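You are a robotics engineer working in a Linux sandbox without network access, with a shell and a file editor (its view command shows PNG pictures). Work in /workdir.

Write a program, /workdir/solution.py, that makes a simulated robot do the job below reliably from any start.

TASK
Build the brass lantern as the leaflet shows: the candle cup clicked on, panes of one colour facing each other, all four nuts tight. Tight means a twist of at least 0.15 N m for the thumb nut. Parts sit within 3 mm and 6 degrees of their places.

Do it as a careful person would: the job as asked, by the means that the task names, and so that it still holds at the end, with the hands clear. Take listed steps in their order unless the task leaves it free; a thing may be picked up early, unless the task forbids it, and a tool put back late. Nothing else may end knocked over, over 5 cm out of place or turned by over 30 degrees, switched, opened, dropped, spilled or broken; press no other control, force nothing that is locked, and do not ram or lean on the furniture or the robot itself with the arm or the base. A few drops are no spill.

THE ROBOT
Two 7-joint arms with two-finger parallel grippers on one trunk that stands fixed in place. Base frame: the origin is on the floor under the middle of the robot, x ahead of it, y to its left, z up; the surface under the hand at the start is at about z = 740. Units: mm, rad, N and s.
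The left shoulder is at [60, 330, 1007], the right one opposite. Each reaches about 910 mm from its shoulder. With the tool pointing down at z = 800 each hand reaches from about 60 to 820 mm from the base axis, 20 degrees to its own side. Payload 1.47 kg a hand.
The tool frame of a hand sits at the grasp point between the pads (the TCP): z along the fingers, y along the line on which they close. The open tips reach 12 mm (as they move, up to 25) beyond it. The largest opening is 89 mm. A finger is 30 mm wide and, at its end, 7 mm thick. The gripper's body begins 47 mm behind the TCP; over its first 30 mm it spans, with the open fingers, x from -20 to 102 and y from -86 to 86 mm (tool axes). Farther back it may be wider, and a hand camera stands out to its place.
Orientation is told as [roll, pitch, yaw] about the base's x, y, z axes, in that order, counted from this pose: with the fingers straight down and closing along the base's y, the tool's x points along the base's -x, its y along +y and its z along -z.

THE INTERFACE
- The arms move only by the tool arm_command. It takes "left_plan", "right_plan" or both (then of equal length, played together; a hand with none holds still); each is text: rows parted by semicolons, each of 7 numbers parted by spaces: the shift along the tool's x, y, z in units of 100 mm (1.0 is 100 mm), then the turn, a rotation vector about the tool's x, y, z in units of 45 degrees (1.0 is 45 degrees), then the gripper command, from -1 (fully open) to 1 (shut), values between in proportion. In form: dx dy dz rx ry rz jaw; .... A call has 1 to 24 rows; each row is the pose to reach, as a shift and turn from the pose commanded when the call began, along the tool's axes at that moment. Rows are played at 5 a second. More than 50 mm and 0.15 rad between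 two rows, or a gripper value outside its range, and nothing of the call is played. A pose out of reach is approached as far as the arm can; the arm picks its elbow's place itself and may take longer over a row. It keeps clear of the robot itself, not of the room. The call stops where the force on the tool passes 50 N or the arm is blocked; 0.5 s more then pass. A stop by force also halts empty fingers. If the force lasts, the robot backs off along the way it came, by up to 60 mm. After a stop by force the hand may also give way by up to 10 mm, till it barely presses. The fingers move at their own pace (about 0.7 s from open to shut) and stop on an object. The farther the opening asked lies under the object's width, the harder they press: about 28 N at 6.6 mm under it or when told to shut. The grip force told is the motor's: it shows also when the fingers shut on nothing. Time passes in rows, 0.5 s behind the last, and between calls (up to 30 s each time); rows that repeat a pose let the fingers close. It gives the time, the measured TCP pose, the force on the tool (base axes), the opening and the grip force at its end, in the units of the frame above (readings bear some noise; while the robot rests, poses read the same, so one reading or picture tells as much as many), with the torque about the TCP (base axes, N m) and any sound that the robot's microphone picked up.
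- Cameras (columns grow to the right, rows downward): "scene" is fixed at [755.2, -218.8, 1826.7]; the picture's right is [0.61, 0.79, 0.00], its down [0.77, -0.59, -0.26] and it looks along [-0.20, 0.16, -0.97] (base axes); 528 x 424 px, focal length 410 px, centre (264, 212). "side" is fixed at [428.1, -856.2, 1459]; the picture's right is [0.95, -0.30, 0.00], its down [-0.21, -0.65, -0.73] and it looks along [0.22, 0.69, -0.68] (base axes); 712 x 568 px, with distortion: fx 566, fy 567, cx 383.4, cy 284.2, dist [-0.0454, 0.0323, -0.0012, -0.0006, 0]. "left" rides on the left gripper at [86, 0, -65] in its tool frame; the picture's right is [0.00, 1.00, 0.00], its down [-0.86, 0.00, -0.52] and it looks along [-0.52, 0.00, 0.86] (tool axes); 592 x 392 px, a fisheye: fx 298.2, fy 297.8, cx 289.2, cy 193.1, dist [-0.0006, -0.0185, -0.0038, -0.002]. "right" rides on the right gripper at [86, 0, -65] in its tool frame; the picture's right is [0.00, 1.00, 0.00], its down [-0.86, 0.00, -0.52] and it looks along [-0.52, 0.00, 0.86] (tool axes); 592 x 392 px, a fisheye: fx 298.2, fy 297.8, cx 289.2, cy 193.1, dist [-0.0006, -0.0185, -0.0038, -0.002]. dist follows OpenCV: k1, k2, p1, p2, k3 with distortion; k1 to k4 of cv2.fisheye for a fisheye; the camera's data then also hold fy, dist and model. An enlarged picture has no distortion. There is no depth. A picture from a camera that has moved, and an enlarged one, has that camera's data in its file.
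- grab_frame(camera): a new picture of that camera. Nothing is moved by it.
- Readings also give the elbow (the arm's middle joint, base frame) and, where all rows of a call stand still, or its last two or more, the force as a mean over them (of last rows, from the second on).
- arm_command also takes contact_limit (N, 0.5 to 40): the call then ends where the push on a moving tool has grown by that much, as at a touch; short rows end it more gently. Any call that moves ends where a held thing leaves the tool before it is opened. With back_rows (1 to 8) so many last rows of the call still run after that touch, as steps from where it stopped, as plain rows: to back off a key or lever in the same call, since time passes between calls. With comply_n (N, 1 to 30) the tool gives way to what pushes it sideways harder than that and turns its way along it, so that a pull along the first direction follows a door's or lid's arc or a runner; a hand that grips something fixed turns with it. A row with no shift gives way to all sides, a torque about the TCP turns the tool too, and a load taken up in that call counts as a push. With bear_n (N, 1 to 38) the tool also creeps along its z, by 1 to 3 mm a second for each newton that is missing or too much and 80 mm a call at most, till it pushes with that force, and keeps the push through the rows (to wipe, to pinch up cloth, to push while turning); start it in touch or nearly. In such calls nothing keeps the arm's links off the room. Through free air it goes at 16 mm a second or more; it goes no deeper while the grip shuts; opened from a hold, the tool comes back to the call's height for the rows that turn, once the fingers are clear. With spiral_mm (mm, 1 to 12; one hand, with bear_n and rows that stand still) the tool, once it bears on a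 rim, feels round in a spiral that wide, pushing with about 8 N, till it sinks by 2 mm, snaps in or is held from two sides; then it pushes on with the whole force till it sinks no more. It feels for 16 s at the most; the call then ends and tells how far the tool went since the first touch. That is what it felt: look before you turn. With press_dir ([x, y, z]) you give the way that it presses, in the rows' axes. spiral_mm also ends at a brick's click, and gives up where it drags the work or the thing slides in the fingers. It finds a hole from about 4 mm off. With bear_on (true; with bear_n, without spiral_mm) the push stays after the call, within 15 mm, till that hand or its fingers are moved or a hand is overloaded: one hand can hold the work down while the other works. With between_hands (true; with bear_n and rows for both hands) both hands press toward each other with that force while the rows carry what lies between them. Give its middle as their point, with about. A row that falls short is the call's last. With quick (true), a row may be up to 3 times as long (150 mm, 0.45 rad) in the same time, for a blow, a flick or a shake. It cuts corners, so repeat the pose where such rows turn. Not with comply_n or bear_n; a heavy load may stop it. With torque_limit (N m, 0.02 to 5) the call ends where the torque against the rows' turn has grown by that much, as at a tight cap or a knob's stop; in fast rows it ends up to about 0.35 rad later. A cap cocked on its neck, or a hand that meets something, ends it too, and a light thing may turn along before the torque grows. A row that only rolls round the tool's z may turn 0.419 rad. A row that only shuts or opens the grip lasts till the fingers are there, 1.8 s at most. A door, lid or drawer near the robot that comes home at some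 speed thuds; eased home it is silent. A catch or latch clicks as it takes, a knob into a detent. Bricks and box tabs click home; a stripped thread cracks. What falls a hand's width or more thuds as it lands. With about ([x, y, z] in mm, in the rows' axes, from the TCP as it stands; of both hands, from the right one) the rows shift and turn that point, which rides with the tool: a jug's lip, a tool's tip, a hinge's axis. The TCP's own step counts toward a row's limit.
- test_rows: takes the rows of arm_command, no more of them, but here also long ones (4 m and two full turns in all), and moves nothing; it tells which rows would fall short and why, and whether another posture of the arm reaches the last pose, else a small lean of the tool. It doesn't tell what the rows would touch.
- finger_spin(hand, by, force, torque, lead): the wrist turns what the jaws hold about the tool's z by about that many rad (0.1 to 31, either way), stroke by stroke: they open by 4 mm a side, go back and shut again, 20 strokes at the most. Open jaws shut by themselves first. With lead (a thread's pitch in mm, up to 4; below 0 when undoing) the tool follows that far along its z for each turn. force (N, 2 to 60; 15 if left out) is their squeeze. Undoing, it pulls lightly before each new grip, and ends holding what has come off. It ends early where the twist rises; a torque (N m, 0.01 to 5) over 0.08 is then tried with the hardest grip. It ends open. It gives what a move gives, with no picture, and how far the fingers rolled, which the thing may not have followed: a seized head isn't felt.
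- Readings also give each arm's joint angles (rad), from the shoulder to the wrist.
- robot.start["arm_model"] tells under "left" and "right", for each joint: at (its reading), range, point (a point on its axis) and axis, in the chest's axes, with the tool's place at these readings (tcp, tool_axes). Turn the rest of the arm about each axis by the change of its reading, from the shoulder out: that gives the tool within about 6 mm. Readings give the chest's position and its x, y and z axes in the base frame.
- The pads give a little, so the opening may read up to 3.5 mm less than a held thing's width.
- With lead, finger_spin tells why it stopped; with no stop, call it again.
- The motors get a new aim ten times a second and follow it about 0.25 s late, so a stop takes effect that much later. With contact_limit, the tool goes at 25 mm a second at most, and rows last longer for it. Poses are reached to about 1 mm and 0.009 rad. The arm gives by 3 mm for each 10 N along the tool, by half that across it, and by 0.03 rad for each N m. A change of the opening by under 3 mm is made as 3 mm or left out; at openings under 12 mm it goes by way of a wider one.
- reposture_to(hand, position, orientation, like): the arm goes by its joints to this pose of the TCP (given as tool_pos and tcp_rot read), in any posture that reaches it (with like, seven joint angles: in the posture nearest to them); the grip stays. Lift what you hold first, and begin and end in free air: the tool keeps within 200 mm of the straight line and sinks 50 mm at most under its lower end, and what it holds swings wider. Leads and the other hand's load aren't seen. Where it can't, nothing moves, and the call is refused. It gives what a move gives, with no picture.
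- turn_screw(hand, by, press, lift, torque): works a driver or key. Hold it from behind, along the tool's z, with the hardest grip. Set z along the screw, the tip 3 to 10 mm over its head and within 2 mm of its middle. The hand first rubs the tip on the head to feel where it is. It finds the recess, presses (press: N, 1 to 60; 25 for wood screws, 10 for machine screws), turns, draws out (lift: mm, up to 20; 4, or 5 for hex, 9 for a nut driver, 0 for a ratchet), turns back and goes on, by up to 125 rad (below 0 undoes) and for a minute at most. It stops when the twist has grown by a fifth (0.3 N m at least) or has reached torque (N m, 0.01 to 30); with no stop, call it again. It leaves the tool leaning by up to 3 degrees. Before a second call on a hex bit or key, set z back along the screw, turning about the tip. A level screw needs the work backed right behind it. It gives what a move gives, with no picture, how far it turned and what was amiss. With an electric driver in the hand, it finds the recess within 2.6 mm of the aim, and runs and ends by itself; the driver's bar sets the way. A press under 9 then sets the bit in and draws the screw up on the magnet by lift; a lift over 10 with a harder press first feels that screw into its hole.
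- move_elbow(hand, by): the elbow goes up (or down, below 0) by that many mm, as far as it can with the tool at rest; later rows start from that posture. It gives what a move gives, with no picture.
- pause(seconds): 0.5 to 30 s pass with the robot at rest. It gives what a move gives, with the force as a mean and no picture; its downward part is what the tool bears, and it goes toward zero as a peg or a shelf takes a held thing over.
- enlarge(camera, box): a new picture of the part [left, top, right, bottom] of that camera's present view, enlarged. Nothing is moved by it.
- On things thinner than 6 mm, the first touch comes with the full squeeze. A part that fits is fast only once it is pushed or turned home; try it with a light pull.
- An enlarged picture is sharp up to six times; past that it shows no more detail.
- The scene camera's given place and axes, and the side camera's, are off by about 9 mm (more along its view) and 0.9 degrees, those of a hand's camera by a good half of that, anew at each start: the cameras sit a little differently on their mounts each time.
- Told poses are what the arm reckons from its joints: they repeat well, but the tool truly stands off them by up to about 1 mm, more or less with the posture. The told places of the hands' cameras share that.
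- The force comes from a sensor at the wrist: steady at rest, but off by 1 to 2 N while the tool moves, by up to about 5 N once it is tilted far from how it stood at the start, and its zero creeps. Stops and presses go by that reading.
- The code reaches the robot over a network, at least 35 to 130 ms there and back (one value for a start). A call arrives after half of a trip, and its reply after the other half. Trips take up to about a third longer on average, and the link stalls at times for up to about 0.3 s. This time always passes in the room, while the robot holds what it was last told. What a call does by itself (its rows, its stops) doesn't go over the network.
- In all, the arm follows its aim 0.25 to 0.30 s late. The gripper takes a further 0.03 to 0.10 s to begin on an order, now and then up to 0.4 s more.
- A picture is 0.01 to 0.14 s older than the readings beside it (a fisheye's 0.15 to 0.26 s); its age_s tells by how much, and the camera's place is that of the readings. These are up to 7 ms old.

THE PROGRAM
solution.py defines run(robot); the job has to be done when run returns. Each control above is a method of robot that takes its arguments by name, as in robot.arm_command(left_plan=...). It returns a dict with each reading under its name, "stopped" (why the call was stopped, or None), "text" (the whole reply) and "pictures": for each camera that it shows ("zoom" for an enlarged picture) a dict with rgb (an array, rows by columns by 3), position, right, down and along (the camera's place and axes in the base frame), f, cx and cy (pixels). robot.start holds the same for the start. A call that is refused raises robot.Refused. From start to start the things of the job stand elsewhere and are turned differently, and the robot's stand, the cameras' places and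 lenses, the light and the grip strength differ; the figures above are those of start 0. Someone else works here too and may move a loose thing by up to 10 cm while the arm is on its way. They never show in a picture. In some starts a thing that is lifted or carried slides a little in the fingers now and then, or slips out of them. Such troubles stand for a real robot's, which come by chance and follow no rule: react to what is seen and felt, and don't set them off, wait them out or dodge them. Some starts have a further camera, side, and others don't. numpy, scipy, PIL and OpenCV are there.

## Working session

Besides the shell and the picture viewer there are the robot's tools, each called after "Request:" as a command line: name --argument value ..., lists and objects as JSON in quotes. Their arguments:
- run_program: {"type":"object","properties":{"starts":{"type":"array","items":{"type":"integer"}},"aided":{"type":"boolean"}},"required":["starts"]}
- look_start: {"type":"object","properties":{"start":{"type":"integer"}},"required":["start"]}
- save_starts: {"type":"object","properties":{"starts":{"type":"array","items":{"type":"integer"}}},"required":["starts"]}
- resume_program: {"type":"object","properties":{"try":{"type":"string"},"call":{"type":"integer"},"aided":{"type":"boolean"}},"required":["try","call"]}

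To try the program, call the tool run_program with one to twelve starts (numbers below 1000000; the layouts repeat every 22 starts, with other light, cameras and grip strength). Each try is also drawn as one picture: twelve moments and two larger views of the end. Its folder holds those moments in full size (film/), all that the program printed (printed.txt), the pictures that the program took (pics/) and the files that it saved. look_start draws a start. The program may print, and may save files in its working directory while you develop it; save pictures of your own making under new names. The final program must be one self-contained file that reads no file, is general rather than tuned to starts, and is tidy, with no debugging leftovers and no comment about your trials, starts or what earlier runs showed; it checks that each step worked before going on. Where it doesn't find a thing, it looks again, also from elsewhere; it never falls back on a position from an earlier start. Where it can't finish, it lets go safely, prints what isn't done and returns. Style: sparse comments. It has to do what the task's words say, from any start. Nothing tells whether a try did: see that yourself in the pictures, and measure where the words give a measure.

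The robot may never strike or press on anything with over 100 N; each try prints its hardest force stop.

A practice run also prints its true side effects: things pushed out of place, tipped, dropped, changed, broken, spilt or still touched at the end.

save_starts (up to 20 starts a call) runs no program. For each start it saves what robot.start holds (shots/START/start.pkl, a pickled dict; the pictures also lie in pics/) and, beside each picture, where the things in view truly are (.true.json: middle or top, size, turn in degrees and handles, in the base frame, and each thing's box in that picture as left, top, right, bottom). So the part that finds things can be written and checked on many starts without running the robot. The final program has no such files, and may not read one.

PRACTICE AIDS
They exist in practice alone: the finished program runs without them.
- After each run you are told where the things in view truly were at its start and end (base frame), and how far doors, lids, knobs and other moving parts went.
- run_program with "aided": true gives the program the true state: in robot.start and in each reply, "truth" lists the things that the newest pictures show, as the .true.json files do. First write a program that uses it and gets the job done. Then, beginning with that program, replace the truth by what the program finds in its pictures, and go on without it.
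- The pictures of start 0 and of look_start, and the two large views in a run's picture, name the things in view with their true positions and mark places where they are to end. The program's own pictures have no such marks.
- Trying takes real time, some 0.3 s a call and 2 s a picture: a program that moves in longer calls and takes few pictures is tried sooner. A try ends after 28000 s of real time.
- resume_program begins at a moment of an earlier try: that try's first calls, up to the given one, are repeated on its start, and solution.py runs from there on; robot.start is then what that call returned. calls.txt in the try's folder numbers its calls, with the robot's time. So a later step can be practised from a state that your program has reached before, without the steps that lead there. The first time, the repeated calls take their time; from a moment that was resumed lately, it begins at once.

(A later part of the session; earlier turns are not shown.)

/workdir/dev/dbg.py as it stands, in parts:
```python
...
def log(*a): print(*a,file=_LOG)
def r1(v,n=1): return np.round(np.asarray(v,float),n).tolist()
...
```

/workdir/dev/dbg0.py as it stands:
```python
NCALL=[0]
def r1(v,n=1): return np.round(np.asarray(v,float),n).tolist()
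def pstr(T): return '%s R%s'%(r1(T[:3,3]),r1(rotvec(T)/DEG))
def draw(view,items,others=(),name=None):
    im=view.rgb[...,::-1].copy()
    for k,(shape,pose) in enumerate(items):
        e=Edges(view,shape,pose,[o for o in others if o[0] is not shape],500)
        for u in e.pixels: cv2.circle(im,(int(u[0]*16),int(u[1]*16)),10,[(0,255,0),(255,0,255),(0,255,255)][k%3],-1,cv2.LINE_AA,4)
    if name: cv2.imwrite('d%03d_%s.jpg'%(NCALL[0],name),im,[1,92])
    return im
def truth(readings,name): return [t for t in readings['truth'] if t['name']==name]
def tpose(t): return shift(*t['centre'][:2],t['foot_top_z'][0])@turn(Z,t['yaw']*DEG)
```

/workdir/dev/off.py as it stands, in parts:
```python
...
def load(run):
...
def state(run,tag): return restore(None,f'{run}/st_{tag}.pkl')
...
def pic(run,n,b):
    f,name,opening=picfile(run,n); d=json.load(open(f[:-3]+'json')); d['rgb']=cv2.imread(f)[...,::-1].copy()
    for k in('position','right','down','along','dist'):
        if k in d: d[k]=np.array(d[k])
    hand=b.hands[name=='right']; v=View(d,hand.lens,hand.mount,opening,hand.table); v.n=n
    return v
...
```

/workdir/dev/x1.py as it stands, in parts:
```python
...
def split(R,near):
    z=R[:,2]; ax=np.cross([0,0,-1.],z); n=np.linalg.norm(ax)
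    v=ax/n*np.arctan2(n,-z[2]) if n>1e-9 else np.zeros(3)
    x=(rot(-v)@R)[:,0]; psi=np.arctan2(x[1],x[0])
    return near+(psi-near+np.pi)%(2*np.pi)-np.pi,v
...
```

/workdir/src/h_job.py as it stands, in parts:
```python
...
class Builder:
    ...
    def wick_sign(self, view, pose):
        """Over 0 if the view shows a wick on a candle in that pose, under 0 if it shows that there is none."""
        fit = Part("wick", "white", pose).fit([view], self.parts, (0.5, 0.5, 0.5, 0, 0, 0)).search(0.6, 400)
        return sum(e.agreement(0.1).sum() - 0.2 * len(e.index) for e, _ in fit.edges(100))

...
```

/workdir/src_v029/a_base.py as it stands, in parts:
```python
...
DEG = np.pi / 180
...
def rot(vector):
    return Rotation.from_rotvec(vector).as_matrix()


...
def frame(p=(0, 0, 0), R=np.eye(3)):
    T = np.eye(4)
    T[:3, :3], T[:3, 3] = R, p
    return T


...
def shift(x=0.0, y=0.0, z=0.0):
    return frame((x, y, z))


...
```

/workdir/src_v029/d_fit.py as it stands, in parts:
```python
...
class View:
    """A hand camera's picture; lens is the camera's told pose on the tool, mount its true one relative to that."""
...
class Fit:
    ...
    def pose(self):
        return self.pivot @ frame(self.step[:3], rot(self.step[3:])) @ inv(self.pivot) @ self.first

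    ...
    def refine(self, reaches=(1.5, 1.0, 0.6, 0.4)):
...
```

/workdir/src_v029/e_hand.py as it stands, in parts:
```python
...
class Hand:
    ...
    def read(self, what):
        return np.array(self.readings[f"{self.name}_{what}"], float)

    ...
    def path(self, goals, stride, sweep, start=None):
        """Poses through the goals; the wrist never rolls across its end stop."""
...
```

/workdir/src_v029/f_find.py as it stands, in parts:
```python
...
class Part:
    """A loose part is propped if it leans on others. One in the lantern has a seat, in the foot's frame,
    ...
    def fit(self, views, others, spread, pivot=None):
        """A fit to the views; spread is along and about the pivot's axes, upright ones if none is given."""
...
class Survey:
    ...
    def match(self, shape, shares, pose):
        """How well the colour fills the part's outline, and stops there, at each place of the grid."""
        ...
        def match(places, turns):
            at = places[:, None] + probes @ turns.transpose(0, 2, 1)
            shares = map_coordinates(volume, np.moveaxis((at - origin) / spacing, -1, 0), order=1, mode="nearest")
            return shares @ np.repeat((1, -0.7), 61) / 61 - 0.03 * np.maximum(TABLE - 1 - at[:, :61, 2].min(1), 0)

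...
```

```bash
cd /workdir; show(){ awk -v k="MISHAP $2 " -v B=$3 -v A=$4 '{L[NR]=$0} index($0,k)==1{m=NR} END{for(i=m-B;i<=m+A;i++) print L[i]}' runs/029_start$1/log.txt | grep -v "^    P [pbrf]\|saved" | sed 's/ q\[[^]]*\]//; s/ T\[[^]]*\]//' | cut -c1-250; echo ------; }; show 125 115 42 -22;  show 118 530 16 58; show 118 133 16 22
```

```text
  #102 280s/275 r arm_c n2  -> [580.8, 6.7, 821.1] F[-0.5, -0.3, -0.5] op26.9/28.1  e[-0.5, 0.4, 0.6][0.19, -0.18, -0.07]
  #103 281s/277 r arm_c n5 {'contact_limit': 12} -> [581.3, 6.5, 807.8] F[0.1, -0.3, -0.6] op26.9/28.0  e[0.2, 0.1, -0.6][0.14, -0.13, -0.06]
  feel -> -0.6477231754549316 1.7s
  #104 282s/278 r arm_c n4 {'contact_limit': 5} -> [581.5, 6.8, 805.9] F[-0.6, -0.6, 0.5] op26.9/28.5 ['stopped in row 3'] e[0.4, 0.4, 6.5][0.14, -0.13, -0.06]
  feel -> 6.452276824544321 1.2s
  lower -> None 2.9s
  #105 286s/281 r arm_c n20 {'contact_limit': 30} -> [583.4, 7.7, 799.9] F[1.4, 0.8, -0.4] op26.9/27.8 ['heard: snap', 'stopped in row 1'] e[1.9, 0.9, 34.0][0.16, -0.24, 0.0]
  #106 287s/283 r arm_c n1  -> [581.5, 6.5, 800.2] F[-0.8, -0.4, 0.3] op43.3/0.0  e[-1.9, -1.2, 0.3][-0.48, 0.3, -0.02]
  #107 289s/284 r arm_c n8  -> [582.0, 7.2, 931.0] F[-0.7, -0.3, 0.1] op43.3/0.0  e[-1.4, -0.5, -0.5][-0.48, 0.3, -0.02]
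  lantern [584.1, 7.2, 740.0] R[-0.1, -0.1, 34.1] score 0.65 step [0.7, -0.6, -0.2] [-0.15, -0.05, 0.0] 
  lantern [584.8, 7.6, 740.0] R[-0.1, -0.1, 34.2] score 0.67 step [1.4, -0.7, -0.2] [-0.12, -0.09, 0.13] 
  confirm cup [0.46] best 0.46 [0.0, 0.1, 0.1] R[0.0, 0.0, -0.0] n [269, 253] 
STEP 1 fit_next ()
  plan left candle [585.4, -177.7, 779.3] ('cost 0.08', '[-1.6, 1.6, 58.9] R[162.2, -67.2, 14.2]', 37, 'pick', [37.22, 0.91, -0.02, 0.0], [0.13, -0.12, -0.99], 'place', [147.41, 0.69, -0.53, 0.12], [0.1, -0.15, -0.98]) 0.9s
  plan right candle [585.4, -177.7, 779.3] ('cost 0.00', '[0.0, 0.0, 59.1] R[178.5, 23.5, 0.0]', 37, 'pick', [176.51, 0.77, -0.02, 0.01], [0.0, 0.0, -1.0], 'place', [97.73, 0.98, 0.02, 0.0], [0.0, -0.0, -1.0]) 0.3s
  #110 294s/291 r arm_c n12  -> [585.4, -178.0, 863.3] F[-0.6, -0.7, 0.1] op37.1/0.0  e[0.2, 0.0, -0.1][0.38, 0.01, 0.1]
  sight candle [583.9, -178.6, 808.9] R[180.0, 0.0, 0.9] scores [0.72] 
  plan left candle [584.2, -178.6, 778.9] None 0.1s
  plan right candle [584.2, -178.6, 778.9] None 0.1s
  !! take no grasp suits the candle
------
  #520 1432s/1613 r arm_c n2  -> [553.5, -586.0, 814.3] F[0.2, 1.1, 0.8] op40.8/0.0  e[0.1, 0.9, -0.3][0.08, 0.27, 0.13]
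  #521 1435s/1615 r arm_c n8 {'contact_limit': 4} -> [553.9, -587.3, 774.1] F[0.0, 0.8, 0.9] op40.8/0.1  e[0.3, -0.2, -0.5][0.08, 0.27, 0.13]
  feel -> -0.4585708383606608 2.2s
  #522 1436s/1616 r arm_c n1  -> [553.7, -587.3, 774.1] F[0.1, 1.2, 0.8] op24.4/27.9  e[0.1, -0.2, -0.5][-0.28, -0.12, 0.13]
  close_in -> None 4.1s
  take -> ('right', '[-0.0, 0.0, 34.0] R[0.0, 180.0, 0.0]') 10.3s
  #523 1438s/1618 r arm_c n4  -> [553.9, -587.5, 809.2] F[-0.1, 0.8, -0.1] op24.4/27.6  e[0.3, -0.4, -0.4][-0.28, -0.12, 0.13]
  #524 1442s/1623 r arm_c n15  -> [517.8, -202.3, 834.6] F[0.4, 1.3, 0.2] op24.4/27.7  e[1.3, -0.4, 0.5][-0.05, 0.02, -0.26]
  #525 1445s/1627 r arm_c n15  -> [498.7, -9.5, 941.7] F[0.0, 1.0, 0.5] op24.4/27.8  e[0.8, -0.4, 0.7][0.19, -0.18, -0.36]
  lantern [568.2, 1.9, 740.7] R[-0.0, -0.0, 53.2] score 0.46 step [0.0, -0.5, -0.4] [-0.04, 0.01, -0.76] 
  lantern [567.0, 3.6, 740.2] R[0.1, -0.2, 53.7] score 0.53 step [0.2, 1.9, -0.5] [0.06, -0.2, 0.52] 
  load score [0.56, 0.58] step [-0.49, -0.15, -0.66] [0.04, 0.43, 0.0] doubt [0.25, 0.07, 0.24] [0.25, 0.36, 0.0]
  #529 1447s/1633 r arm_c n2  -> [499.7, -8.4, 933.0] F[-0.2, 0.6, 0.2] op24.4/27.9  e[1.2, 0.2, -0.0][-0.06, 0.2, -0.0]
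  #530 1449s/1636 r arm_c n6 {'contact_limit': 12} -> [500.5, -7.9, 923.4] F[-2.8, -1.6, 11.3] op24.4/27.4  e[1.7, 0.7, 7.4][0.08, -0.19, 0.0]
  feel -> 7.362668042232053 2.8s
  !! lower the nut didn't go in
MISHAP 530 try 1 the nut didn't go in
  #531 1450s/1638 r arm_c n4  -> [499.4, -8.6, 928.1] F[0.1, 1.1, 0.2] op24.4/28.3  e[0.6, -0.0, 0.1][-0.01, 0.1, -0.12]
  #532 1453s/1640 r arm_c n7  -> [499.6, -9.1, 996.0] F[0.1, 0.8, 0.5] op24.4/28.4  e[0.8, -0.5, -0.0][-0.01, 0.1, -0.12]
  plan right nut [499.0, -9.4, 979.2] ('cost 0.14', '[-0.6, 0.1, 33.3] R[0.0, 179.6, 0.1]', 41, 'pick', [122.09, 1.26, 0.03, 0.0], [-0.01, -0.01, -1.0], 'place', [155.58, 1.03, 0.03, 0.0], [-0.01, -0.01, -1.0]) 0.0s
  take -> ('right', '[-0.3, -0.2, 33.3] R[-0.0, -179.6, -0.1]') 0.0s
  #533 1454s/1641 r arm_c n5  -> [498.7, -9.0, 940.2] F[-0.1, 1.0, 0.1] op24.4/27.9  e[0.2, -0.4, 0.2][0.15, -0.07, -0.0]
  lantern [568.3, 1.4, 740.6] R[-0.1, 0.1, 53.3] score 0.52 step [0.6, 0.0, -0.1] [-0.06, 0.1, 0.12] 
  lantern [566.9, 3.6, 740.2] R[0.1, -0.2, 53.7] score 0.54 step [0.3, 2.2, -0.4] [0.06, -0.2, 0.41] 
  load score [0.61, 0.6] step [-1.09, -0.07, 1.12] [0.04, -2.38, 0.0] doubt [0.21, 0.07, 0.21] [0.26, 0.42, 0.0]
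  #537 1456s/1647 r arm_c n2  -> [499.2, -8.1, 934.6] F[0.1, 1.0, 0.1] op24.4/27.8  e[0.0, 0.1, 0.5][-0.12, -0.06, -0.13]
  #538 1458s/1649 r arm_c n6 {'contact_limit': 12} -> [499.5, -7.9, 923.3] F[-3.7, -1.6, 10.4] op24.4/28.0  e[0.3, 0.2, 6.2][0.0, -0.34, -0.1]
  feel -> 6.194804972880186 2.0s
  !! lower the nut didn't go in
MISHAP 538 try 2 the nut didn't go in
  #539 1460s/1651 r arm_c n4  -> [499.8, -7.9, 929.3] F[-0.3, 0.7, 0.1] op24.4/27.8  e[0.6, 0.2, 0.2][0.09, -0.27, -0.1]
  #540 1462s/1653 r arm_c n7  -> [499.0, -8.4, 997.7] F[0.1, 1.2, 0.3] op24.4/27.4  e[-0.2, -0.3, 0.6][0.09, -0.27, -0.1]
  plan right nut [498.1, -9.0, 979.7] ('cost 0.08', '[-1.1, 0.2, 34.5] R[0.0, -178.1, -0.1]', 41, 'pick', [133.42, 1.19, 0.03, 0.0], [0.03, 0.02, -1.0], 'place', [164.86, 0.97, 0.03, 0.0], [0.03, 0.02, -1.0]) 0.0s
  take -> ('right', '[-2.3, -0.3, 34.4] R[-0.0, 178.1, 0.1]') 0.0s
  #541 1463s/1655 r arm_c n5  -> [499.3, -8.2, 940.9] F[0.2, 1.1, 0.2] op24.4/28.0  e[0.1, -0.1, -0.2][0.06, -0.28, -0.13]
  lantern [568.2, 2.2, 740.9] R[0.0, 0.0, 53.0] score 0.42 step [0.7, 0.3, 0.3] [0.05, 0.0, -0.28] 
  lantern [567.0, 3.5, 740.2] R[0.1, -0.2, 53.7] score 0.53 step [-0.0, 1.8, -0.7] [0.05, -0.2, 0.69] 
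  load score [0.61, 0.61] step [-0.08, -0.02, 0.46] [-0.01, -1.12, 0.0] doubt [0.19, 0.07, 0.18] [0.27, 0.44, 0.0]
  #545 1465s/1660 r arm_c n2  -> [499.9, -7.3, 934.7] F[0.0, 1.2, 0.5] op24.4/27.1  e[-0.5, 0.2, -0.2][-0.2, 0.0, 0.15]
  #546 1467s/1663 r arm_c n6 {'contact_limit': 12} -> [500.9, -6.7, 924.8] F[-2.9, -0.4, 10.9] op24.4/28.1  e[0.7, 0.7, 6.9][-0.06, -0.29, 0.11]
  feel -> 6.909351617533778 2.3s
  !! lower the nut didn't go in
MISHAP 546 try 3 the nut didn't go in
  #547 1470s/1669 l arm_c n13  -> [349.9, 440.3, 1020.2] F[-0.5, 1.2, -0.3] op18.8/0.1  e[-0.1, 0.3, 0.2][0.14, -0.25, -0.14]
  #548 1472s/1672 r arm_c n4  -> [500.4, -7.2, 930.2] F[0.1, 1.1, 0.0] op24.4/28.1  e[0.2, 0.2, 0.3][-0.15, 0.0, 0.12]
  #549 1474s/1673 r arm_c n7  -> [500.3, -7.5, 998.1] F[0.0, 1.2, 0.3] op24.4/27.9  e[0.1, -0.1, 0.3][-0.15, 0.0, 0.12]
  plan right nut [499.4, -8.0, 979.7] ('cost 0.05', '[-0.9, 0.2, 34.9] R[0.0, -176.9, -0.1]', 41, 'pick', [135.4, 1.17, 0.03, 0.0], [0.04, 0.03, -1.0], 'place', [169.87, 0.94, 0.03, 0.0], [0.04, 0.03, -1.0]) 0.0s
  take -> ('right', '[-2.8, -0.3, 34.8] R[-0.0, 176.9, 0.1]') 0.0s
  #550 1476s/1676 r arm_c n7  -> [499.2, -8.3, 941.3] F[-0.2, 1.1, 0.7] op24.4/28.0  e[-0.1, -0.0, -0.6][0.16, 0.28, 0.18]
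  #552 1479s/1680 l arm_c n13  -> [457.9, 283.0, 1039.1] F[-1.0, 1.6, 0.1] op18.8/0.1  e[-0.1, 0.3, -0.3][0.26, -0.11, -0.23]
  lantern [568.0, 1.7, 741.3] R[0.0, -0.1, 53.8] score 0.47 step [-0.1, 0.7, 0.3] [-0.05, -0.09, 0.77] 
  lantern [567.3, 3.4, 740.5] R[0.1, -0.2, 53.8] score 0.54 step [0.7, 1.5, -0.7] [0.02, -0.22, -0.05] 
  load score [0.65, 0.65] step [1.54, -0.01, -1.93] [0.03, -3.0, 0.0] doubt [0.17, 0.06, 0.17] [0.26, 0.34, 0.0]
  #555 1481s/1684 r arm_c n2  -> [496.8, -10.6, 933.3] F[-0.2, 1.1, 0.3] op24.4/28.1  e[0.1, -0.2, 0.4][0.1, 0.06, -0.09]
  #556 1483s/1686 r arm_c n6 {'contact_limit': 12} -> [497.2, -10.1, 917.0] F[1.0, 2.1, 2.7] op24.4/27.7  e[0.5, 0.4, 1.1][0.08, 0.04, -0.07]
  feel -> 1.1142533396908252 2.4s
  lower -> None 2.4s
  screw_down -> False 0.0s
  #557 1484s/1688 r arm_c n1  -> [497.1, -10.2, 915.9] F[0.0, 1.0, 0.9] op41.2/0.0  e[0.4, 0.3, 0.0][0.08, 0.04, -0.07]
  #558 1486s/1690 r arm_c n6  -> [496.7, -10.8, 988.7] F[-0.2, 0.9, 0.9] op41.2/0.0  e[-0.0, -0.3, 0.0][0.15, -0.05, -0.07]
  lantern [567.9, 1.9, 741.1] R[0.1, -0.0, 53.9] score 0.39 step [-0.6, 0.2, -0.1] [0.04, -0.07, 0.07] 
  lantern [567.0, 3.5, 740.3] R[0.2, -0.2, 53.7] score 0.50 step [-0.2, 1.9, -0.9] [0.05, -0.22, -0.06] 
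  confirm nut [0.66, 0.66, 0.66, 0.66] best 0.66 [-0.3, -0.1, 6.3] R[0.1, 0.0, 0.0] n [159, 152] 
  plan left nut [498.4, -8.8, 900.9] ('cost 0.11', '[0.0, 0.0, 37.0] R[90.0, 155.9, 0.0]', 41, 'pick', [144.87, 1.06, 0.29, 0.0], [0.0, 0.0, -1.0], 'place', [146.85, 1.04, 0.29, 0.0], [0.0, 0.0, -1.0]) 0.1s
  plan right nut [498.4, -8.8, 900.9] ('cost 0.10', '[0.0, 0.0, 34.0] R[23.5, -178.5, -0.0]', 41, 'pick', [155.87, 1.03, 0.31, 0.0], [0.0, 0.0, -1.0], 'place', [157.85, 1.02, 0.31, 0.0], [0.0, 0.0, -1.0]) 0.1s
  #561 1489s/1695 r arm_c n8  -> [498.3, -8.5, 973.1] F[0.0, 1.0, 1.0] op41.2/0.1  e[-0.0, 0.3, -0.3][0.04, 0.03, 0.03]
  lantern [568.4, 2.1, 741.1] R[-0.0, -0.1, 53.8] score 0.56 step [-0.2, 0.2, -0.1] [-0.08, -0.12, -0.04] 
  sight nut [498.1, -8.8, 884.3] R[0.2, -0.0, -141.2] scores [0.66, 0.66, 0.66, 0.56] 
  #563 1490s/1697 r arm_c n2  -> [498.2, -8.9, 958.2] F[0.1, 1.0, 0.9] op41.2/0.0  e[0.2, -0.1, -0.1][-0.02, -0.02, -0.04]
  #564 1493s/1699 r arm_c n8 {'contact_limit': 4} -> [498.4, -8.5, 918.4] F[-0.1, 1.2, 0.9] op41.2/0.0  e[0.3, 0.3, 0.1][-0.02, -0.02, 0.07]
  feel -> 0.1178405697483361 1.8s
  #565 1494s/1700 r arm_c n1  -> [498.7, -8.7, 918.6] F[0.9, 0.3, 1.1] op24.8/28.1  e[0.6, 0.1, 0.3][-0.02, -0.02, -0.04]
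------
  #123 337s/306 r arm_c n1  -> [553.0, -204.6, 789.8] F[0.4, 0.4, 0.4] op26.8/28.2  e[-0.1, 0.0, 0.2][0.05, 0.24, -0.1]
  close_in -> None 3.6s
  take -> ('right', '[0.0, 0.0, 39.9] R[166.3, 68.9, 0.0]') 9.5s
  #124 338s/307 r arm_c n4  -> [552.7, -204.2, 824.9] F[0.2, 0.6, -0.4] op26.8/27.8  e[-0.4, 0.4, 0.3][0.09, 0.04, -0.1]
  #125 342s/310 r arm_c n14  -> [567.2, 1.4, 946.5] F[-0.4, 0.5, -0.8] op26.8/27.9  e[0.1, 0.5, 0.4][0.04, 0.13, -0.04]
  #127 345s/314 l arm_c n13  -> [457.3, 283.7, 1039.0] F[-0.2, 0.6, -0.1] op88.8/0.1  e[-0.1, 0.1, 0.4][-0.28, -0.06, 0.3]
  lantern [567.6, 1.5, 740.3] R[0.1, -0.3, 54.0] score 0.63 step [-0.3, -0.1, 0.1] [-0.01, -0.3, 0.04] 
  lantern [565.8, 1.9, 739.3] R[0.1, -0.1, 53.9] score 0.57 step [-0.5, 1.6, -1.0] [0.07, -0.17, -0.06] 
  load score [0.63, 0.63] step [-0.62, -0.1, 0.73] [-0.16, 0.24, 0.0] doubt [0.09, 0.05, 0.08] [0.2, 0.24, 0.0]
  #129 346s/316 r arm_c n1  -> [567.8, 0.5, 947.0] F[0.2, 0.5, -0.7] op26.8/28.1  e[0.2, -0.5, 0.1][0.19, -0.14, -0.08]
  #130 352s/321 r arm_c n6 {'contact_limit': 4} -> [568.0, 1.1, 828.1] F[0.2, 0.6, -0.6] op26.8/27.7  e[0.0, -0.4, 0.2][0.12, -0.05, -0.08]
  lantern [567.4, 1.4, 740.2] R[0.1, -0.3, 54.0] score 0.67 step [-0.1, 0.1, -0.0] [-0.02, -0.31, 0.01] 
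  #132 354s/324 r arm_c n2  -> [568.0, 1.4, 820.7] F[0.0, 0.9, -0.5] op26.8/28.2  e[0.2, 0.1, -0.2][0.12, -0.04, -0.09]
  #133 355s/326 r arm_c n5 {'contact_limit': 12} -> [567.9, 1.5, 811.8] F[-2.0, -1.1, 4.6] op26.8/27.3  e[0.1, 0.1, 2.9][0.09, -0.03, -0.07]
  feel -> 2.917471472132644 1.6s
  !! lower the cup didn't go in
MISHAP 133 try 1 the cup didn't go in
  #134 357s/327 r arm_c n4  -> [567.9, 1.2, 820.4] F[0.0, 0.5, -0.3] op26.8/28.1  e[0.1, -0.2, -0.5][0.16, -0.12, -0.07]
  #135 359s/329 r arm_c n10  -> [567.4, 1.4, 947.4] F[-0.1, 0.7, -0.7] op26.8/27.9  e[-0.4, 0.0, 0.1][-0.02, 0.1, -0.07]
  plan right cup [566.8, 1.2, 920.3] ('cost 0.06', '[0.6, 0.4, 40.6] R[-166.2, -68.9, 0.4]', 43, 'pick', [86.69, 1.21, 0.1, 0.01], [-0.0, 0.0, -1.0], 'place', [116.88, 0.88, 0.11, 0.01], [-0.0, 0.0, -1.0]) 0.0s
  take -> ('right', '[-0.5, -0.0, 40.6] R[166.2, 68.9, -0.4]') 0.0s
  #136 361s/331 r arm_c n4  -> [567.4, 1.4, 947.3] F[-0.1, 0.6, -0.6] op26.8/27.6  e[0.1, 0.6, 0.4][0.01, 0.09, -0.09]
  lantern [567.7, 1.6, 740.4] R[0.1, -0.3, 54.0] score 0.64 step [0.6, -0.1, 0.2] [0.0, -0.28, -0.0] 
  lantern [565.8, 1.9, 739.3] R[0.2, -0.1, 53.9] score 0.58 step [-0.6, 1.7, -1.1] [0.08, -0.16, -0.06] 
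  load score [0.63, 0.63] step [0.18, -0.03, -0.11] [-0.09, -0.31, 0.0] doubt [0.09, 0.06, 0.08] [0.2, 0.24, 0.0]
  #139 362s/335 r arm_c n1  -> [567.2, 1.3, 947.0] F[-0.2, 0.6, -0.5] op26.8/28.2  e[-0.4, 0.4, 0.0][-0.03, -0.03, -0.03]
  #140 368s/340 r arm_c n6 {'contact_limit': 4} -> [568.0, 1.1, 828.2] F[0.1, 0.5, -0.5] op26.8/28.1  e[0.1, -0.3, 0.2][0.04, -0.12, -0.03]
  lantern [567.1, 1.3, 740.3] R[0.1, -0.3, 54.0] score 0.66 step [-0.6, 0.4, -0.2] [-0.04, -0.31, -0.0] 
  #142 369s/342 r arm_c n2  -> [566.9, 1.4, 820.9] F[-0.1, 0.7, -0.5] op26.8/27.6  e[-0.3, 0.3, 0.1][0.04, -0.07, -0.03]
  #143 371s/344 r arm_c n5 {'contact_limit': 12} -> [567.4, 0.5, 809.0] F[-0.1, 0.7, -0.8] op26.8/28.3  e[0.3, -0.7, 0.2][0.03, -0.05, -0.02]
  feel -> 0.2081352340047542 1.6s
  #144 372s/346 r arm_c n4 {'contact_limit': 5} -> [567.7, 1.0, 806.1] F[-0.1, 0.8, 0.5] op26.8/27.9 ['stopped in row 3'] e[0.6, -0.2, 6.3][0.03, -0.05, -0.02]
  feel -> 6.3081352340040935 1.7s
  lower -> None 3.4s
  #145 376s/349 r arm_c n20 {'contact_limit': 30} -> [568.8, 2.1, 800.1] F[2.3, 2.4, -0.3] op26.8/27.7 ['heard: snap', 'stopped in row 1'] e[1.1, 1.1, 34.0][0.15, -0.46, 0.06]
  #146 377s/350 r arm_c n1  -> [567.5, 0.9, 799.9] F[0.2, 0.8, 0.2] op42.8/0.1  e[-1.3, -1.2, -0.2][-0.43, 0.53, 0.0]
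  #147 379s/351 r arm_c n8  -> [568.0, 2.0, 929.9] F[0.1, 0.6, 0.2] op42.8/0.0  e[-0.8, -0.1, -0.6][-0.43, 0.53, -0.0]
  lantern [567.6, 1.9, 740.2] R[0.1, -0.3, 54.0] score 0.62 step [0.9, -0.1, -0.0] [0.0, -0.29, -0.0] 
------
```

```bash
cd /workdir; for f in runs/02[5-9]_*/log.txt; do grep -h "^MISHAP.*\(didn't\|not home\)" $f | sed "s/^/$(echo $f | cut -d/ -f2) /"; done; ls runs/029_start125/d11*
```

```text
025_start75 MISHAP 128 try 1 the candle didn't go in
025_start76 MISHAP 579 try 1 the nut didn't go in
025_start78 MISHAP 127 try 2 the cup didn't go in
026_start90 MISHAP 121 try 1 the candle didn't go in
026_start90 MISHAP 490 try 1 the nut didn't go in
026_start94 MISHAP 88 try 1 the cup didn't go in
026_start94 MISHAP 128 try 4 the cup didn't go in
026_start95 MISHAP 101 try 1 the cup didn't go in
026_start95 MISHAP 130 try 1 the candle didn't go in
026_start95 MISHAP 590 try 1 the nut didn't go in
027_start101 MISHAP 419 try 3 the panel is not home
027_start101 MISHAP 455 try 4 the panel is not home
029_start118 MISHAP 133 try 1 the cup didn't go in
029_start118 MISHAP 530 try 1 the nut didn't go in
029_start118 MISHAP 538 try 2 the nut didn't go in
029_start118 MISHAP 546 try 3 the nut didn't go in
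029_start118 MISHAP 603 try 1 the nut didn't go in
029_start119 MISHAP 516 try 1 the nut didn't go in
029_start119 MISHAP 524 try 2 the nut didn't go in
029_start121 MISHAP 114 try 2 the cup didn't go in
runs/029_start125/d111_candle.jpg
```

View /workdir/runs/029_start125/d111_candle.jpg

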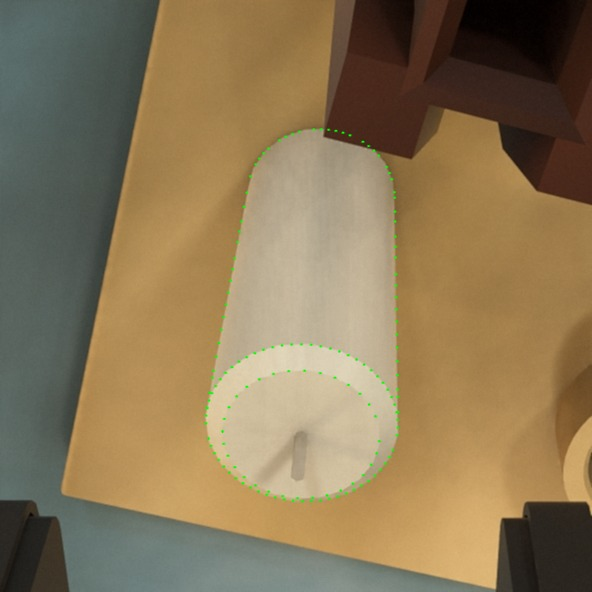

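```bash
cd /workdir; cat > dev/t61.py <<'E'
exec(open('/workdir/dev/off.py').read())
import re
data=[]
for f in sorted(glob.glob('/workdir/runs/0*/log.txt')):
    run=f.split('/')[-2]
    if not os.path.exists(f'/workdir/runs/{run}/views.txt'): continue
    L=open(f).read().split('\n'); tag=None; n=0
    for l in L:
        m=re.match(r'=== saved (\w+) call',l)
        if m: tag=m.group(1)
        m=re.match(r'  #(\d+) ',l)
        if m: n=int(m.group(1))
        m=re.match(r'  sight candle (\[.*?\]) R(\[.*?\]) scores \[(.*?)\](.*)',l)
        if m and tag and max(eval('['+m.group(3)+']'))>0.4:
            try:
                b=state(run,tag); v=pic(run,n+1,b)
            except Exception as e: continue
            T=frame(eval(m.group(1)),rot(np.array(eval(m.group(2)))*DEG)); p=Part('candle','white',T)
            others=[q for q in b.parts if q.kind!='candle']
            p.pose=p.fit([v],others,(.5,.5,.5,.5,.5,.5)).refine().pose
            v.maps={}
            data.append((run,n+1,v,p.pose,[(q.kind,q.colour,q.pose) for q in others],m.group(4)))
for d in data: d[2].fingers=[]
pickle.dump([(r,n,v.__dict__,T,o,t) for r,n,v,T,o,t in data],open('/workdir/v/wick.pkl','wb')); print(len(data))
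E
python3 dev/t61.py; cat > dev/t62.py <<'E'
exec(open('/workdir/dev/off.py').read())
D=pickle.load(open('/workdir/v/wick.pkl','rb'))
b=Builder.__new__(Builder)
ims=[]
for r,n,vd,T,o,t in D:
    v=View.__new__(View); v.__dict__=vd; p=Part('candle','white',T); b.parts=[p]+[Part(*x) for x in o]
    if p.pose[2,2]<-.5: p.pose=p.flipped
    ctl=[b.wick_sign(v,p.pose@shift(*d)) for d in ((4,0),(0,4),(-4,0),(0,-4))] if p.pose[2,2]>.5 else []
    print(r,n,'tilt %3.0f'%(np.arccos(np.clip(T[2,2],-1,1))/DEG),'up %.1f flip %.1f'%(b.wick_sign(v,p.pose),b.wick_sign(v,p.flipped)),r1(ctl),t[-40:])
E
python3 dev/t62.py
```

```text
99
013_start0 154 tilt   0 up 35.5 flip 0.0 [34.1, 5.3, 28.7, 3.6] , -0.2] yaw 161.0 tilt 0 z[749.0, 809.0]
013_start2 280 tilt   0 up 23.2 flip 0.0 [18.8, 0.0, 15.9, 9.0] .5, -0.7] yaw 0.0 tilt 0 z[749.0, 809.0]
013_start3 74 tilt   0 up 21.5 flip 0.0 [17.0, -1.6, 17.7, 4.4] , 0.3] yaw -119.0 tilt 0 z[749.0, 809.0]
013_start4 157 tilt   0 up 38.5 flip 0.0 [36.2, 3.8, 33.4, 10.6] 7, 0.2] yaw -87.0 tilt 0 z[749.0, 809.0]
014_start10 58 tilt   0 up 10.3 flip 0.0 [10.7, -3.7, 17.2, 8.7] 5, 0.1] yaw -70.0 tilt 0 z[749.0, 809.0]
014_start11 58 tilt   0 up 25.0 flip 0.0 [2.1, 3.1, 19.5, -1.3] 3, 0.1] yaw 140.0 tilt 0 z[749.0, 809.0]
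014_start2 58 tilt   0 up 12.5 flip 0.0 [-5.0, 20.8, 9.7, -11.8] .6, -1.1] yaw 0.0 tilt 0 z[749.0, 809.0]
014_start4 58 tilt   0 up 38.9 flip 0.0 [35.3, 3.2, 37.5, 10.6] 7, 0.3] yaw -87.0 tilt 0 z[749.0, 809.0]
014_start7 67 tilt   1 up 26.0 flip 0.0 [15.3, -7.0, 24.8, -0.6] .7, 0.6] yaw 54.0 tilt 0 z[749.0, 809.0]
014_start8 115 tilt   0 up 24.6 flip 0.0 [20.1, 0.7, 20.8, 10.8] 2, 0.3] yaw -75.0 tilt 0 z[749.0, 809.0]
014_start9 88 tilt   1 up 32.0 flip 0.0 [4.6, -6.2, 29.1, 7.6] 2, 0.2] yaw -79.0 tilt 0 z[749.0, 809.0]
016_start11 59 tilt   0 up 21.5 flip 0.0 [1.2, 3.0, 2.2, -3.0] , -0.2] yaw 140.0 tilt 0 z[749.0, 809.0]
016_start12 72 tilt   0 up 20.9 flip 0.0 [-4.0, 0.6, 13.4, -18.2]  -0.0] yaw -130.0 tilt 0 z[749.0, 809.0]
016_start2 70 tilt   0 up 24.9 flip 0.0 [18.9, 2.7, 23.2, -4.4] .8, -1.8] yaw 0.0 tilt 0 z[749.0, 809.0]
016_start4 59 tilt   0 up 38.7 flip 0.0 [32.7, 1.2, 32.8, 10.4] , -0.2] yaw -87.0 tilt 0 z[749.0, 809.0]
016_start5 58 tilt   0 up 33.2 flip 0.0 [2.6, -7.7, 27.8, 4.2] 1, 0.3] yaw -86.0 tilt 0 z[749.0, 809.0]
016_start7 68 tilt   1 up 26.7 flip 0.0 [19.4, -7.9, 20.9, -1.3] .9, 0.6] yaw 54.0 tilt 0 z[749.0, 809.0]
016_start8 109 tilt   0 up 23.0 flip 0.0 [21.3, 7.4, 20.9, -2.5] , -0.0] yaw -75.0 tilt 0 z[749.0, 809.0]
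016_start9 72 tilt   1 up 27.0 flip 0.0 [3.7, -17.7, 25.8, 7.1] 3, 0.8] yaw -79.0 tilt 0 z[749.0, 809.0]
018_start0 97 tilt   0 up 32.7 flip 0.0 [30.9, 1.9, 27.6, 2.7] , -0.1] yaw 161.0 tilt 0 z[749.0, 809.0]
018_start1 98 tilt   1 up 9.2 flip 0.0 [2.2, 6.9, 10.5, -13.9] 1, 2.1] yaw 134.0 tilt 0 z[749.0, 809.0]
018_start10 97 tilt   0 up 8.7 flip 0.0 [-2.2, -5.4, -13.0, -12.4] , -0.2] yaw -70.0 tilt 0 z[749.0, 809.0]
018_start11 99 tilt   0 up 25.4 flip 0.0 [0.6, 1.9, 3.0, -1.5] , -0.0] yaw 140.0 tilt 0 z[749.0, 809.0]
018_start3 95 tilt   1 up 28.0 flip 0.0 [8.9, 25.4, 2.8, 8.6] , 0.5] yaw -119.0 tilt 0 z[749.0, 809.0]
018_start4 95 tilt   0 up 34.2 flip 0.0 [34.0, 1.2, 30.5, 9.5] 6, 0.1] yaw -87.0 tilt 0 z[749.0, 809.0]
018_start5 97 tilt   0 up 27.7 flip 0.0 [-0.2, -8.1, 24.8, 3.7] 1, 0.6] yaw -86.0 tilt 0 z[749.0, 809.0]
018_start8 122 tilt   0 up 24.1 flip 0.0 [21.0, 10.0, 22.4, -3.9] 8, 0.3] yaw -75.0 tilt 0 z[749.0, 809.0]
018_start9 97 tilt   1 up 28.3 flip 0.0 [3.7, -7.9, 24.7, 8.4] 1, 1.0] yaw -79.0 tilt 0 z[749.0, 809.0]
019_start22 64 tilt   1 up 30.9 flip 0.0 [3.3, 19.2, 27.0, -3.4] 1, 0.3] yaw 161.0 tilt 0 z[749.0, 809.0]
019_start23 152 tilt  90 up -17.9 flip 0.0 [] , 1.2] yaw -31.0 tilt 90 z[736.0, 765.0]
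019_start23 165 tilt   0 up -19.1 flip 0.0 [-17.2, -16.9, -18.7, -19.2] 1.2] yaw -176.0 tilt 180 z[740.0, 800.0]
019_start24 71 tilt   0 up 27.3 flip 0.0 [10.0, 11.7, 28.4, 6.2] 0.0, 0.4] yaw 0.0 tilt 0 z[749.0, 809.0]
019_start25 79 tilt   0 up 14.1 flip 0.0 [-6.0, -16.6, 14.8, -2.6] , 0.6] yaw -119.0 tilt 0 z[749.0, 809.0]
019_start26 65 tilt   0 up 32.6 flip 0.0 [27.8, 13.5, 30.0, -4.9] 4, 0.0] yaw -87.0 tilt 0 z[749.0, 809.0]
019_start35 75 tilt   0 up 14.4 flip 0.0 [14.0, -16.6, 15.7, -2.2] 8, 0.1] yaw -91.0 tilt 0 z[749.0, 809.0]
019_start36 72 tilt   0 up 29.6 flip 0.0 [17.9, -6.6, 30.5, 4.0] , -0.0] yaw -87.0 tilt 0 z[749.0, 809.0]
019_start39 77 tilt   0 up 14.2 flip 0.0 [-1.5, -6.3, 19.0, 2.6] , -0.5] yaw -92.0 tilt 0 z[749.0, 809.0]
020_start44 85 tilt   0 up 31.8 flip 0.0 [3.8, -14.9, 26.6, 3.0] 4, 0.1] yaw 161.0 tilt 0 z[749.0, 809.0]
020_start44 200 tilt   0 up 33.2 flip 0.0 [5.8, 33.1, 4.4, 32.3] , 0.6] yaw -164.0 tilt 0 z[764.0, 824.0]
020_start45 165 tilt   0 up 25.1 flip 0.0 [0.3, -6.5, 22.3, 2.7] , -0.1] yaw 133.0 tilt 0 z[749.0, 809.0]
020_start46 151 tilt   0 up 22.6 flip 0.0 [1.7, 0.0, 16.7, -3.5] .2, -0.1] yaw 0.0 tilt 0 z[749.0, 809.0]
020_start47 131 tilt   0 up 15.8 flip 0.0 [16.7, -8.6, 15.1, -1.2] , 0.2] yaw -119.0 tilt 0 z[749.0, 809.0]
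020_start47 151 tilt   0 up 15.3 flip 0.0 [15.2, -7.8, 14.2, 1.6] , 0.0] yaw -112.0 tilt 0 z[749.0, 809.0]
020_start47 165 tilt   0 up 24.1 flip 0.0 [-3.8, -16.6, -15.2, 22.1]  -0.1] yaw -112.0 tilt 0 z[749.0, 809.0]
020_start48 64 tilt   0 up 34.9 flip 0.0 [34.6, -0.4, 32.2, 9.8] 7, 0.1] yaw -87.0 tilt 0 z[749.0, 809.0]
020_start48 83 tilt  90 up 0.0 flip -17.3 [] , -0.0] yaw 11.0 tilt 90 z[740.0, 761.0]
020_start48 87 tilt  90 up 32.8 flip 0.0 [] 9, 0.4] yaw 11.0 tilt 90 z[740.0, 761.0]
020_start48 101 tilt   1 up 29.1 flip 0.0 [29.2, -4.0, 22.3, 11.9] 2, 0.0] yaw 151.0 tilt 0 z[749.0, 809.0]
020_start49 223 tilt   0 up 22.4 flip 0.0 [12.8, -9.8, 22.8, -3.3] 6, 0.6] yaw -86.0 tilt 0 z[749.0, 809.0]
020_start50 62 tilt   0 up 27.1 flip 0.0 [8.5, -0.1, 25.7, 5.9] 3, 0.3] yaw 112.0 tilt 0 z[749.0, 809.0]
020_start51 72 tilt   1 up 15.3 flip 0.0 [-2.3, -7.3, 19.5, 2.6] 2, -0.1] yaw 54.0 tilt 0 z[749.0, 809.0]
020_start51 92 tilt   1 up 18.9 flip 0.0 [-4.2, -8.0, 19.3, 2.9] 3, -0.4] yaw 35.0 tilt 0 z[749.0, 809.0]
023_start66 123 tilt   0 up 25.8 flip 0.0 [17.5, -14.2, 19.0, -3.4] 1, 0.2] yaw 161.0 tilt 0 z[749.0, 809.0]
023_start67 135 tilt   1 up 31.0 flip 0.0 [31.4, 1.9, 28.0, -1.7] 1, 1.3] yaw 134.0 tilt 0 z[749.0, 809.0]
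023_start68 106 tilt   0 up 30.5 flip 0.0 [30.6, 10.0, 25.0, -18.9] 0.1, 0.5] yaw 0.0 tilt 0 z[749.0, 809.0]
023_start69 97 tilt   1 up 15.4 flip 0.0 [10.7, -9.9, 15.4, 2.8] , 0.2] yaw -119.0 tilt 0 z[749.0, 809.0]
023_start70 97 tilt   0 up 38.2 flip 0.0 [34.0, 12.4, 36.3, -4.9] 7, 0.1] yaw -87.0 tilt 0 z[749.0, 809.0]
023_start71 96 tilt   0 up 29.0 flip 0.0 [26.3, -5.7, 29.3, -1.2] 4, 0.4] yaw -86.0 tilt 0 z[749.0, 809.0]
023_start72 96 tilt   0 up 21.0 flip 0.0 [-1.1, -5.3, 15.3, 5.0] 8, 0.9] yaw 112.0 tilt 0 z[749.0, 809.0]
025_start74 128 tilt   1 up 30.6 flip 0.0 [26.1, 19.1, 26.4, -14.8] 8, 0.8] yaw -75.0 tilt 0 z[749.0, 809.0]
025_start75 116 tilt   1 up 20.0 flip 0.0 [-0.7, -7.9, 21.4, 22.9] 1, 0.4] yaw -79.0 tilt 0 z[749.0, 809.0]
025_start76 115 tilt   1 up 25.9 flip 0.0 [25.4, -5.9, 28.7, 20.2] 1, 0.9] yaw -70.0 tilt 0 z[749.0, 809.0]
025_start77 97 tilt   0 up 15.1 flip 0.0 [-5.1, -6.0, -15.1, -3.3] 9, 0.0] yaw 140.0 tilt 0 z[749.0, 809.0]
025_start78 144 tilt   0 up 8.6 flip 0.0 [-5.4, 1.7, -6.2, -5.0] , 0.2] yaw -130.0 tilt 0 z[749.0, 809.0]
025_start79 109 tilt   0 up 16.3 flip 0.0 [-0.1, -6.6, 18.4, 0.7] 8, 0.3] yaw -91.0 tilt 0 z[749.0, 809.0]
025_start80 151 tilt   0 up 25.4 flip 0.0 [17.3, -5.8, 24.0, 5.4] , -0.3] yaw -87.0 tilt 0 z[749.0, 809.0]
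025_start83 115 tilt   0 up 22.2 flip 0.0 [-8.3, -5.3, -8.7, 5.2] 8, 0.7] yaw -92.0 tilt 0 z[749.0, 809.0]
025_start84 139 tilt   0 up 22.2 flip 0.0 [19.8, -5.0, 20.8, 5.7] , 0.4] yaw -114.0 tilt 0 z[749.0, 809.0]
025_start85 103 tilt   0 up 19.0 flip 0.0 [15.1, -4.4, 12.0, -3.9] 0.7, 0.7] yaw 3.0 tilt 0 z[749.0, 809.0]
026_start88 97 tilt   0 up 29.3 flip 0.0 [0.9, -16.4, -8.1, -5.1]  
026_start89 113 tilt   0 up 10.6 flip 0.0 [21.4, -8.2, 21.4, 11.7]  
026_start90 109 tilt   1 up 10.6 flip 0.0 [6.0, 11.1, 9.2, -16.9]  
026_start91 115 tilt   0 up 13.9 flip 0.0 [-3.4, -15.9, 15.1, -0.3]  
026_start92 98 tilt   0 up 34.5 flip 0.0 [33.7, -1.5, 27.4, 11.3]  
026_start93 97 tilt   0 up 29.4 flip 0.0 [28.6, -10.6, 27.5, -1.1]  
026_start95 118 tilt   1 up 20.3 flip 0.0 [-2.6, -4.0, 19.0, 0.7]  
027_start100 121 tilt   0 up 21.5 flip 0.0 [6.4, -2.1, -6.0, 3.5] , 0.4] yaw -130.0 tilt 0 z[749.0, 809.0]
027_start101 122 tilt   0 up 18.8 flip 0.0 [-3.3, -9.8, 19.9, 12.2] 3, 0.0] yaw -91.0 tilt 0 z[749.0, 809.0]
027_start102 133 tilt   0 up 26.5 flip 0.0 [2.4, -7.5, 24.1, 5.7] 0, 0.3] yaw -87.0 tilt 0 z[749.0, 809.0]
027_start103 123 tilt   1 up 3.1 flip 0.0 [5.0, -13.0, 10.6, 3.7] 2, -0.2] yaw 63.0 tilt 0 z[749.0, 809.0]
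027_start96 140 tilt   1 up 20.9 flip 0.0 [18.3, 5.5, 19.5, -3.4] 4, 1.0] yaw -75.0 tilt 0 z[749.0, 809.0]
027_start97 126 tilt   1 up 11.7 flip 0.0 [-5.0, -10.0, 15.1, 5.6] 1, 0.3] yaw -79.0 tilt 0 z[749.0, 809.0]
027_start98 358 tilt   0 up 34.9 flip 0.0 [34.5, -16.5, 32.1, -4.8] 3, 0.1] yaw -70.0 tilt 0 z[749.0, 809.0]
027_start99 97 tilt   0 up 17.8 flip 0.0 [-2.1, -8.9, -8.6, -0.4] , -0.6] yaw 140.0 tilt 0 z[749.0, 809.0]
027_start99 117 tilt   0 up 19.8 flip 0.0 [-4.6, -10.5, -10.7, -3.3] , -0.7] yaw 140.0 tilt 0 z[749.0, 809.0]
028_start104 113 tilt   0 up 23.6 flip 0.0 [-4.5, 0.5, 20.1, 11.1] .1, 0.0] yaw 89.0 tilt 0 z[749.0, 809.0]
028_start105 117 tilt   1 up 19.3 flip 0.0 [-1.2, 0.2, -11.1, -1.0] 9, 0.1] yaw -92.0 tilt 0 z[749.0, 809.0]
028_start106 104 tilt   0 up 20.6 flip 0.0 [20.5, -7.6, 17.2, 8.5] , 0.1] yaw -114.0 tilt 0 z[749.0, 809.0]
028_start107 104 tilt   0 up 18.5 flip 0.0 [19.2, -2.5, 13.5, -5.6] 0.7, 0.2] yaw 3.0 tilt 0 z[749.0, 809.0]
028_start110 98 tilt   0 up 8.0 flip 0.0 [20.9, -2.0, 0.1, 19.8] 3, 0.2] yaw 161.0 tilt 0 z[749.0, 809.0]
028_start111 149 tilt   0 up 38.3 flip 0.0 [38.8, -6.3, 33.7, 12.1] 2, 0.2] yaw 133.0 tilt 0 z[749.0, 809.0]
029_start118 151 tilt   1 up 21.0 flip 0.0 [12.3, -2.1, 20.4, 9.0]  
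029_start119 116 tilt   1 up 22.0 flip 0.0 [-4.8, -5.0, 23.1, 7.9]  
029_start120 120 tilt   0 up 22.7 flip 0.0 [24.4, -3.8, 25.4, 8.9]  
029_start121 132 tilt   0 up 17.4 flip 0.0 [-8.0, -5.4, -11.4, -4.6]  
029_start122 115 tilt   0 up 9.3 flip 0.0 [-0.7, -10.7, -7.1, 4.9]  
029_start124 121 tilt   0 up 18.1 flip 0.0 [-0.4, -9.8, 20.6, 1.2]  
029_start125 111 tilt 179 up -2.7 flip 0.0 [-5.2, -11.0, 6.9, -2.1]  
029_start125 141 tilt   1 up 22.2 flip 0.0 [22.6, -1.5, 9.7, 0.1]  
```

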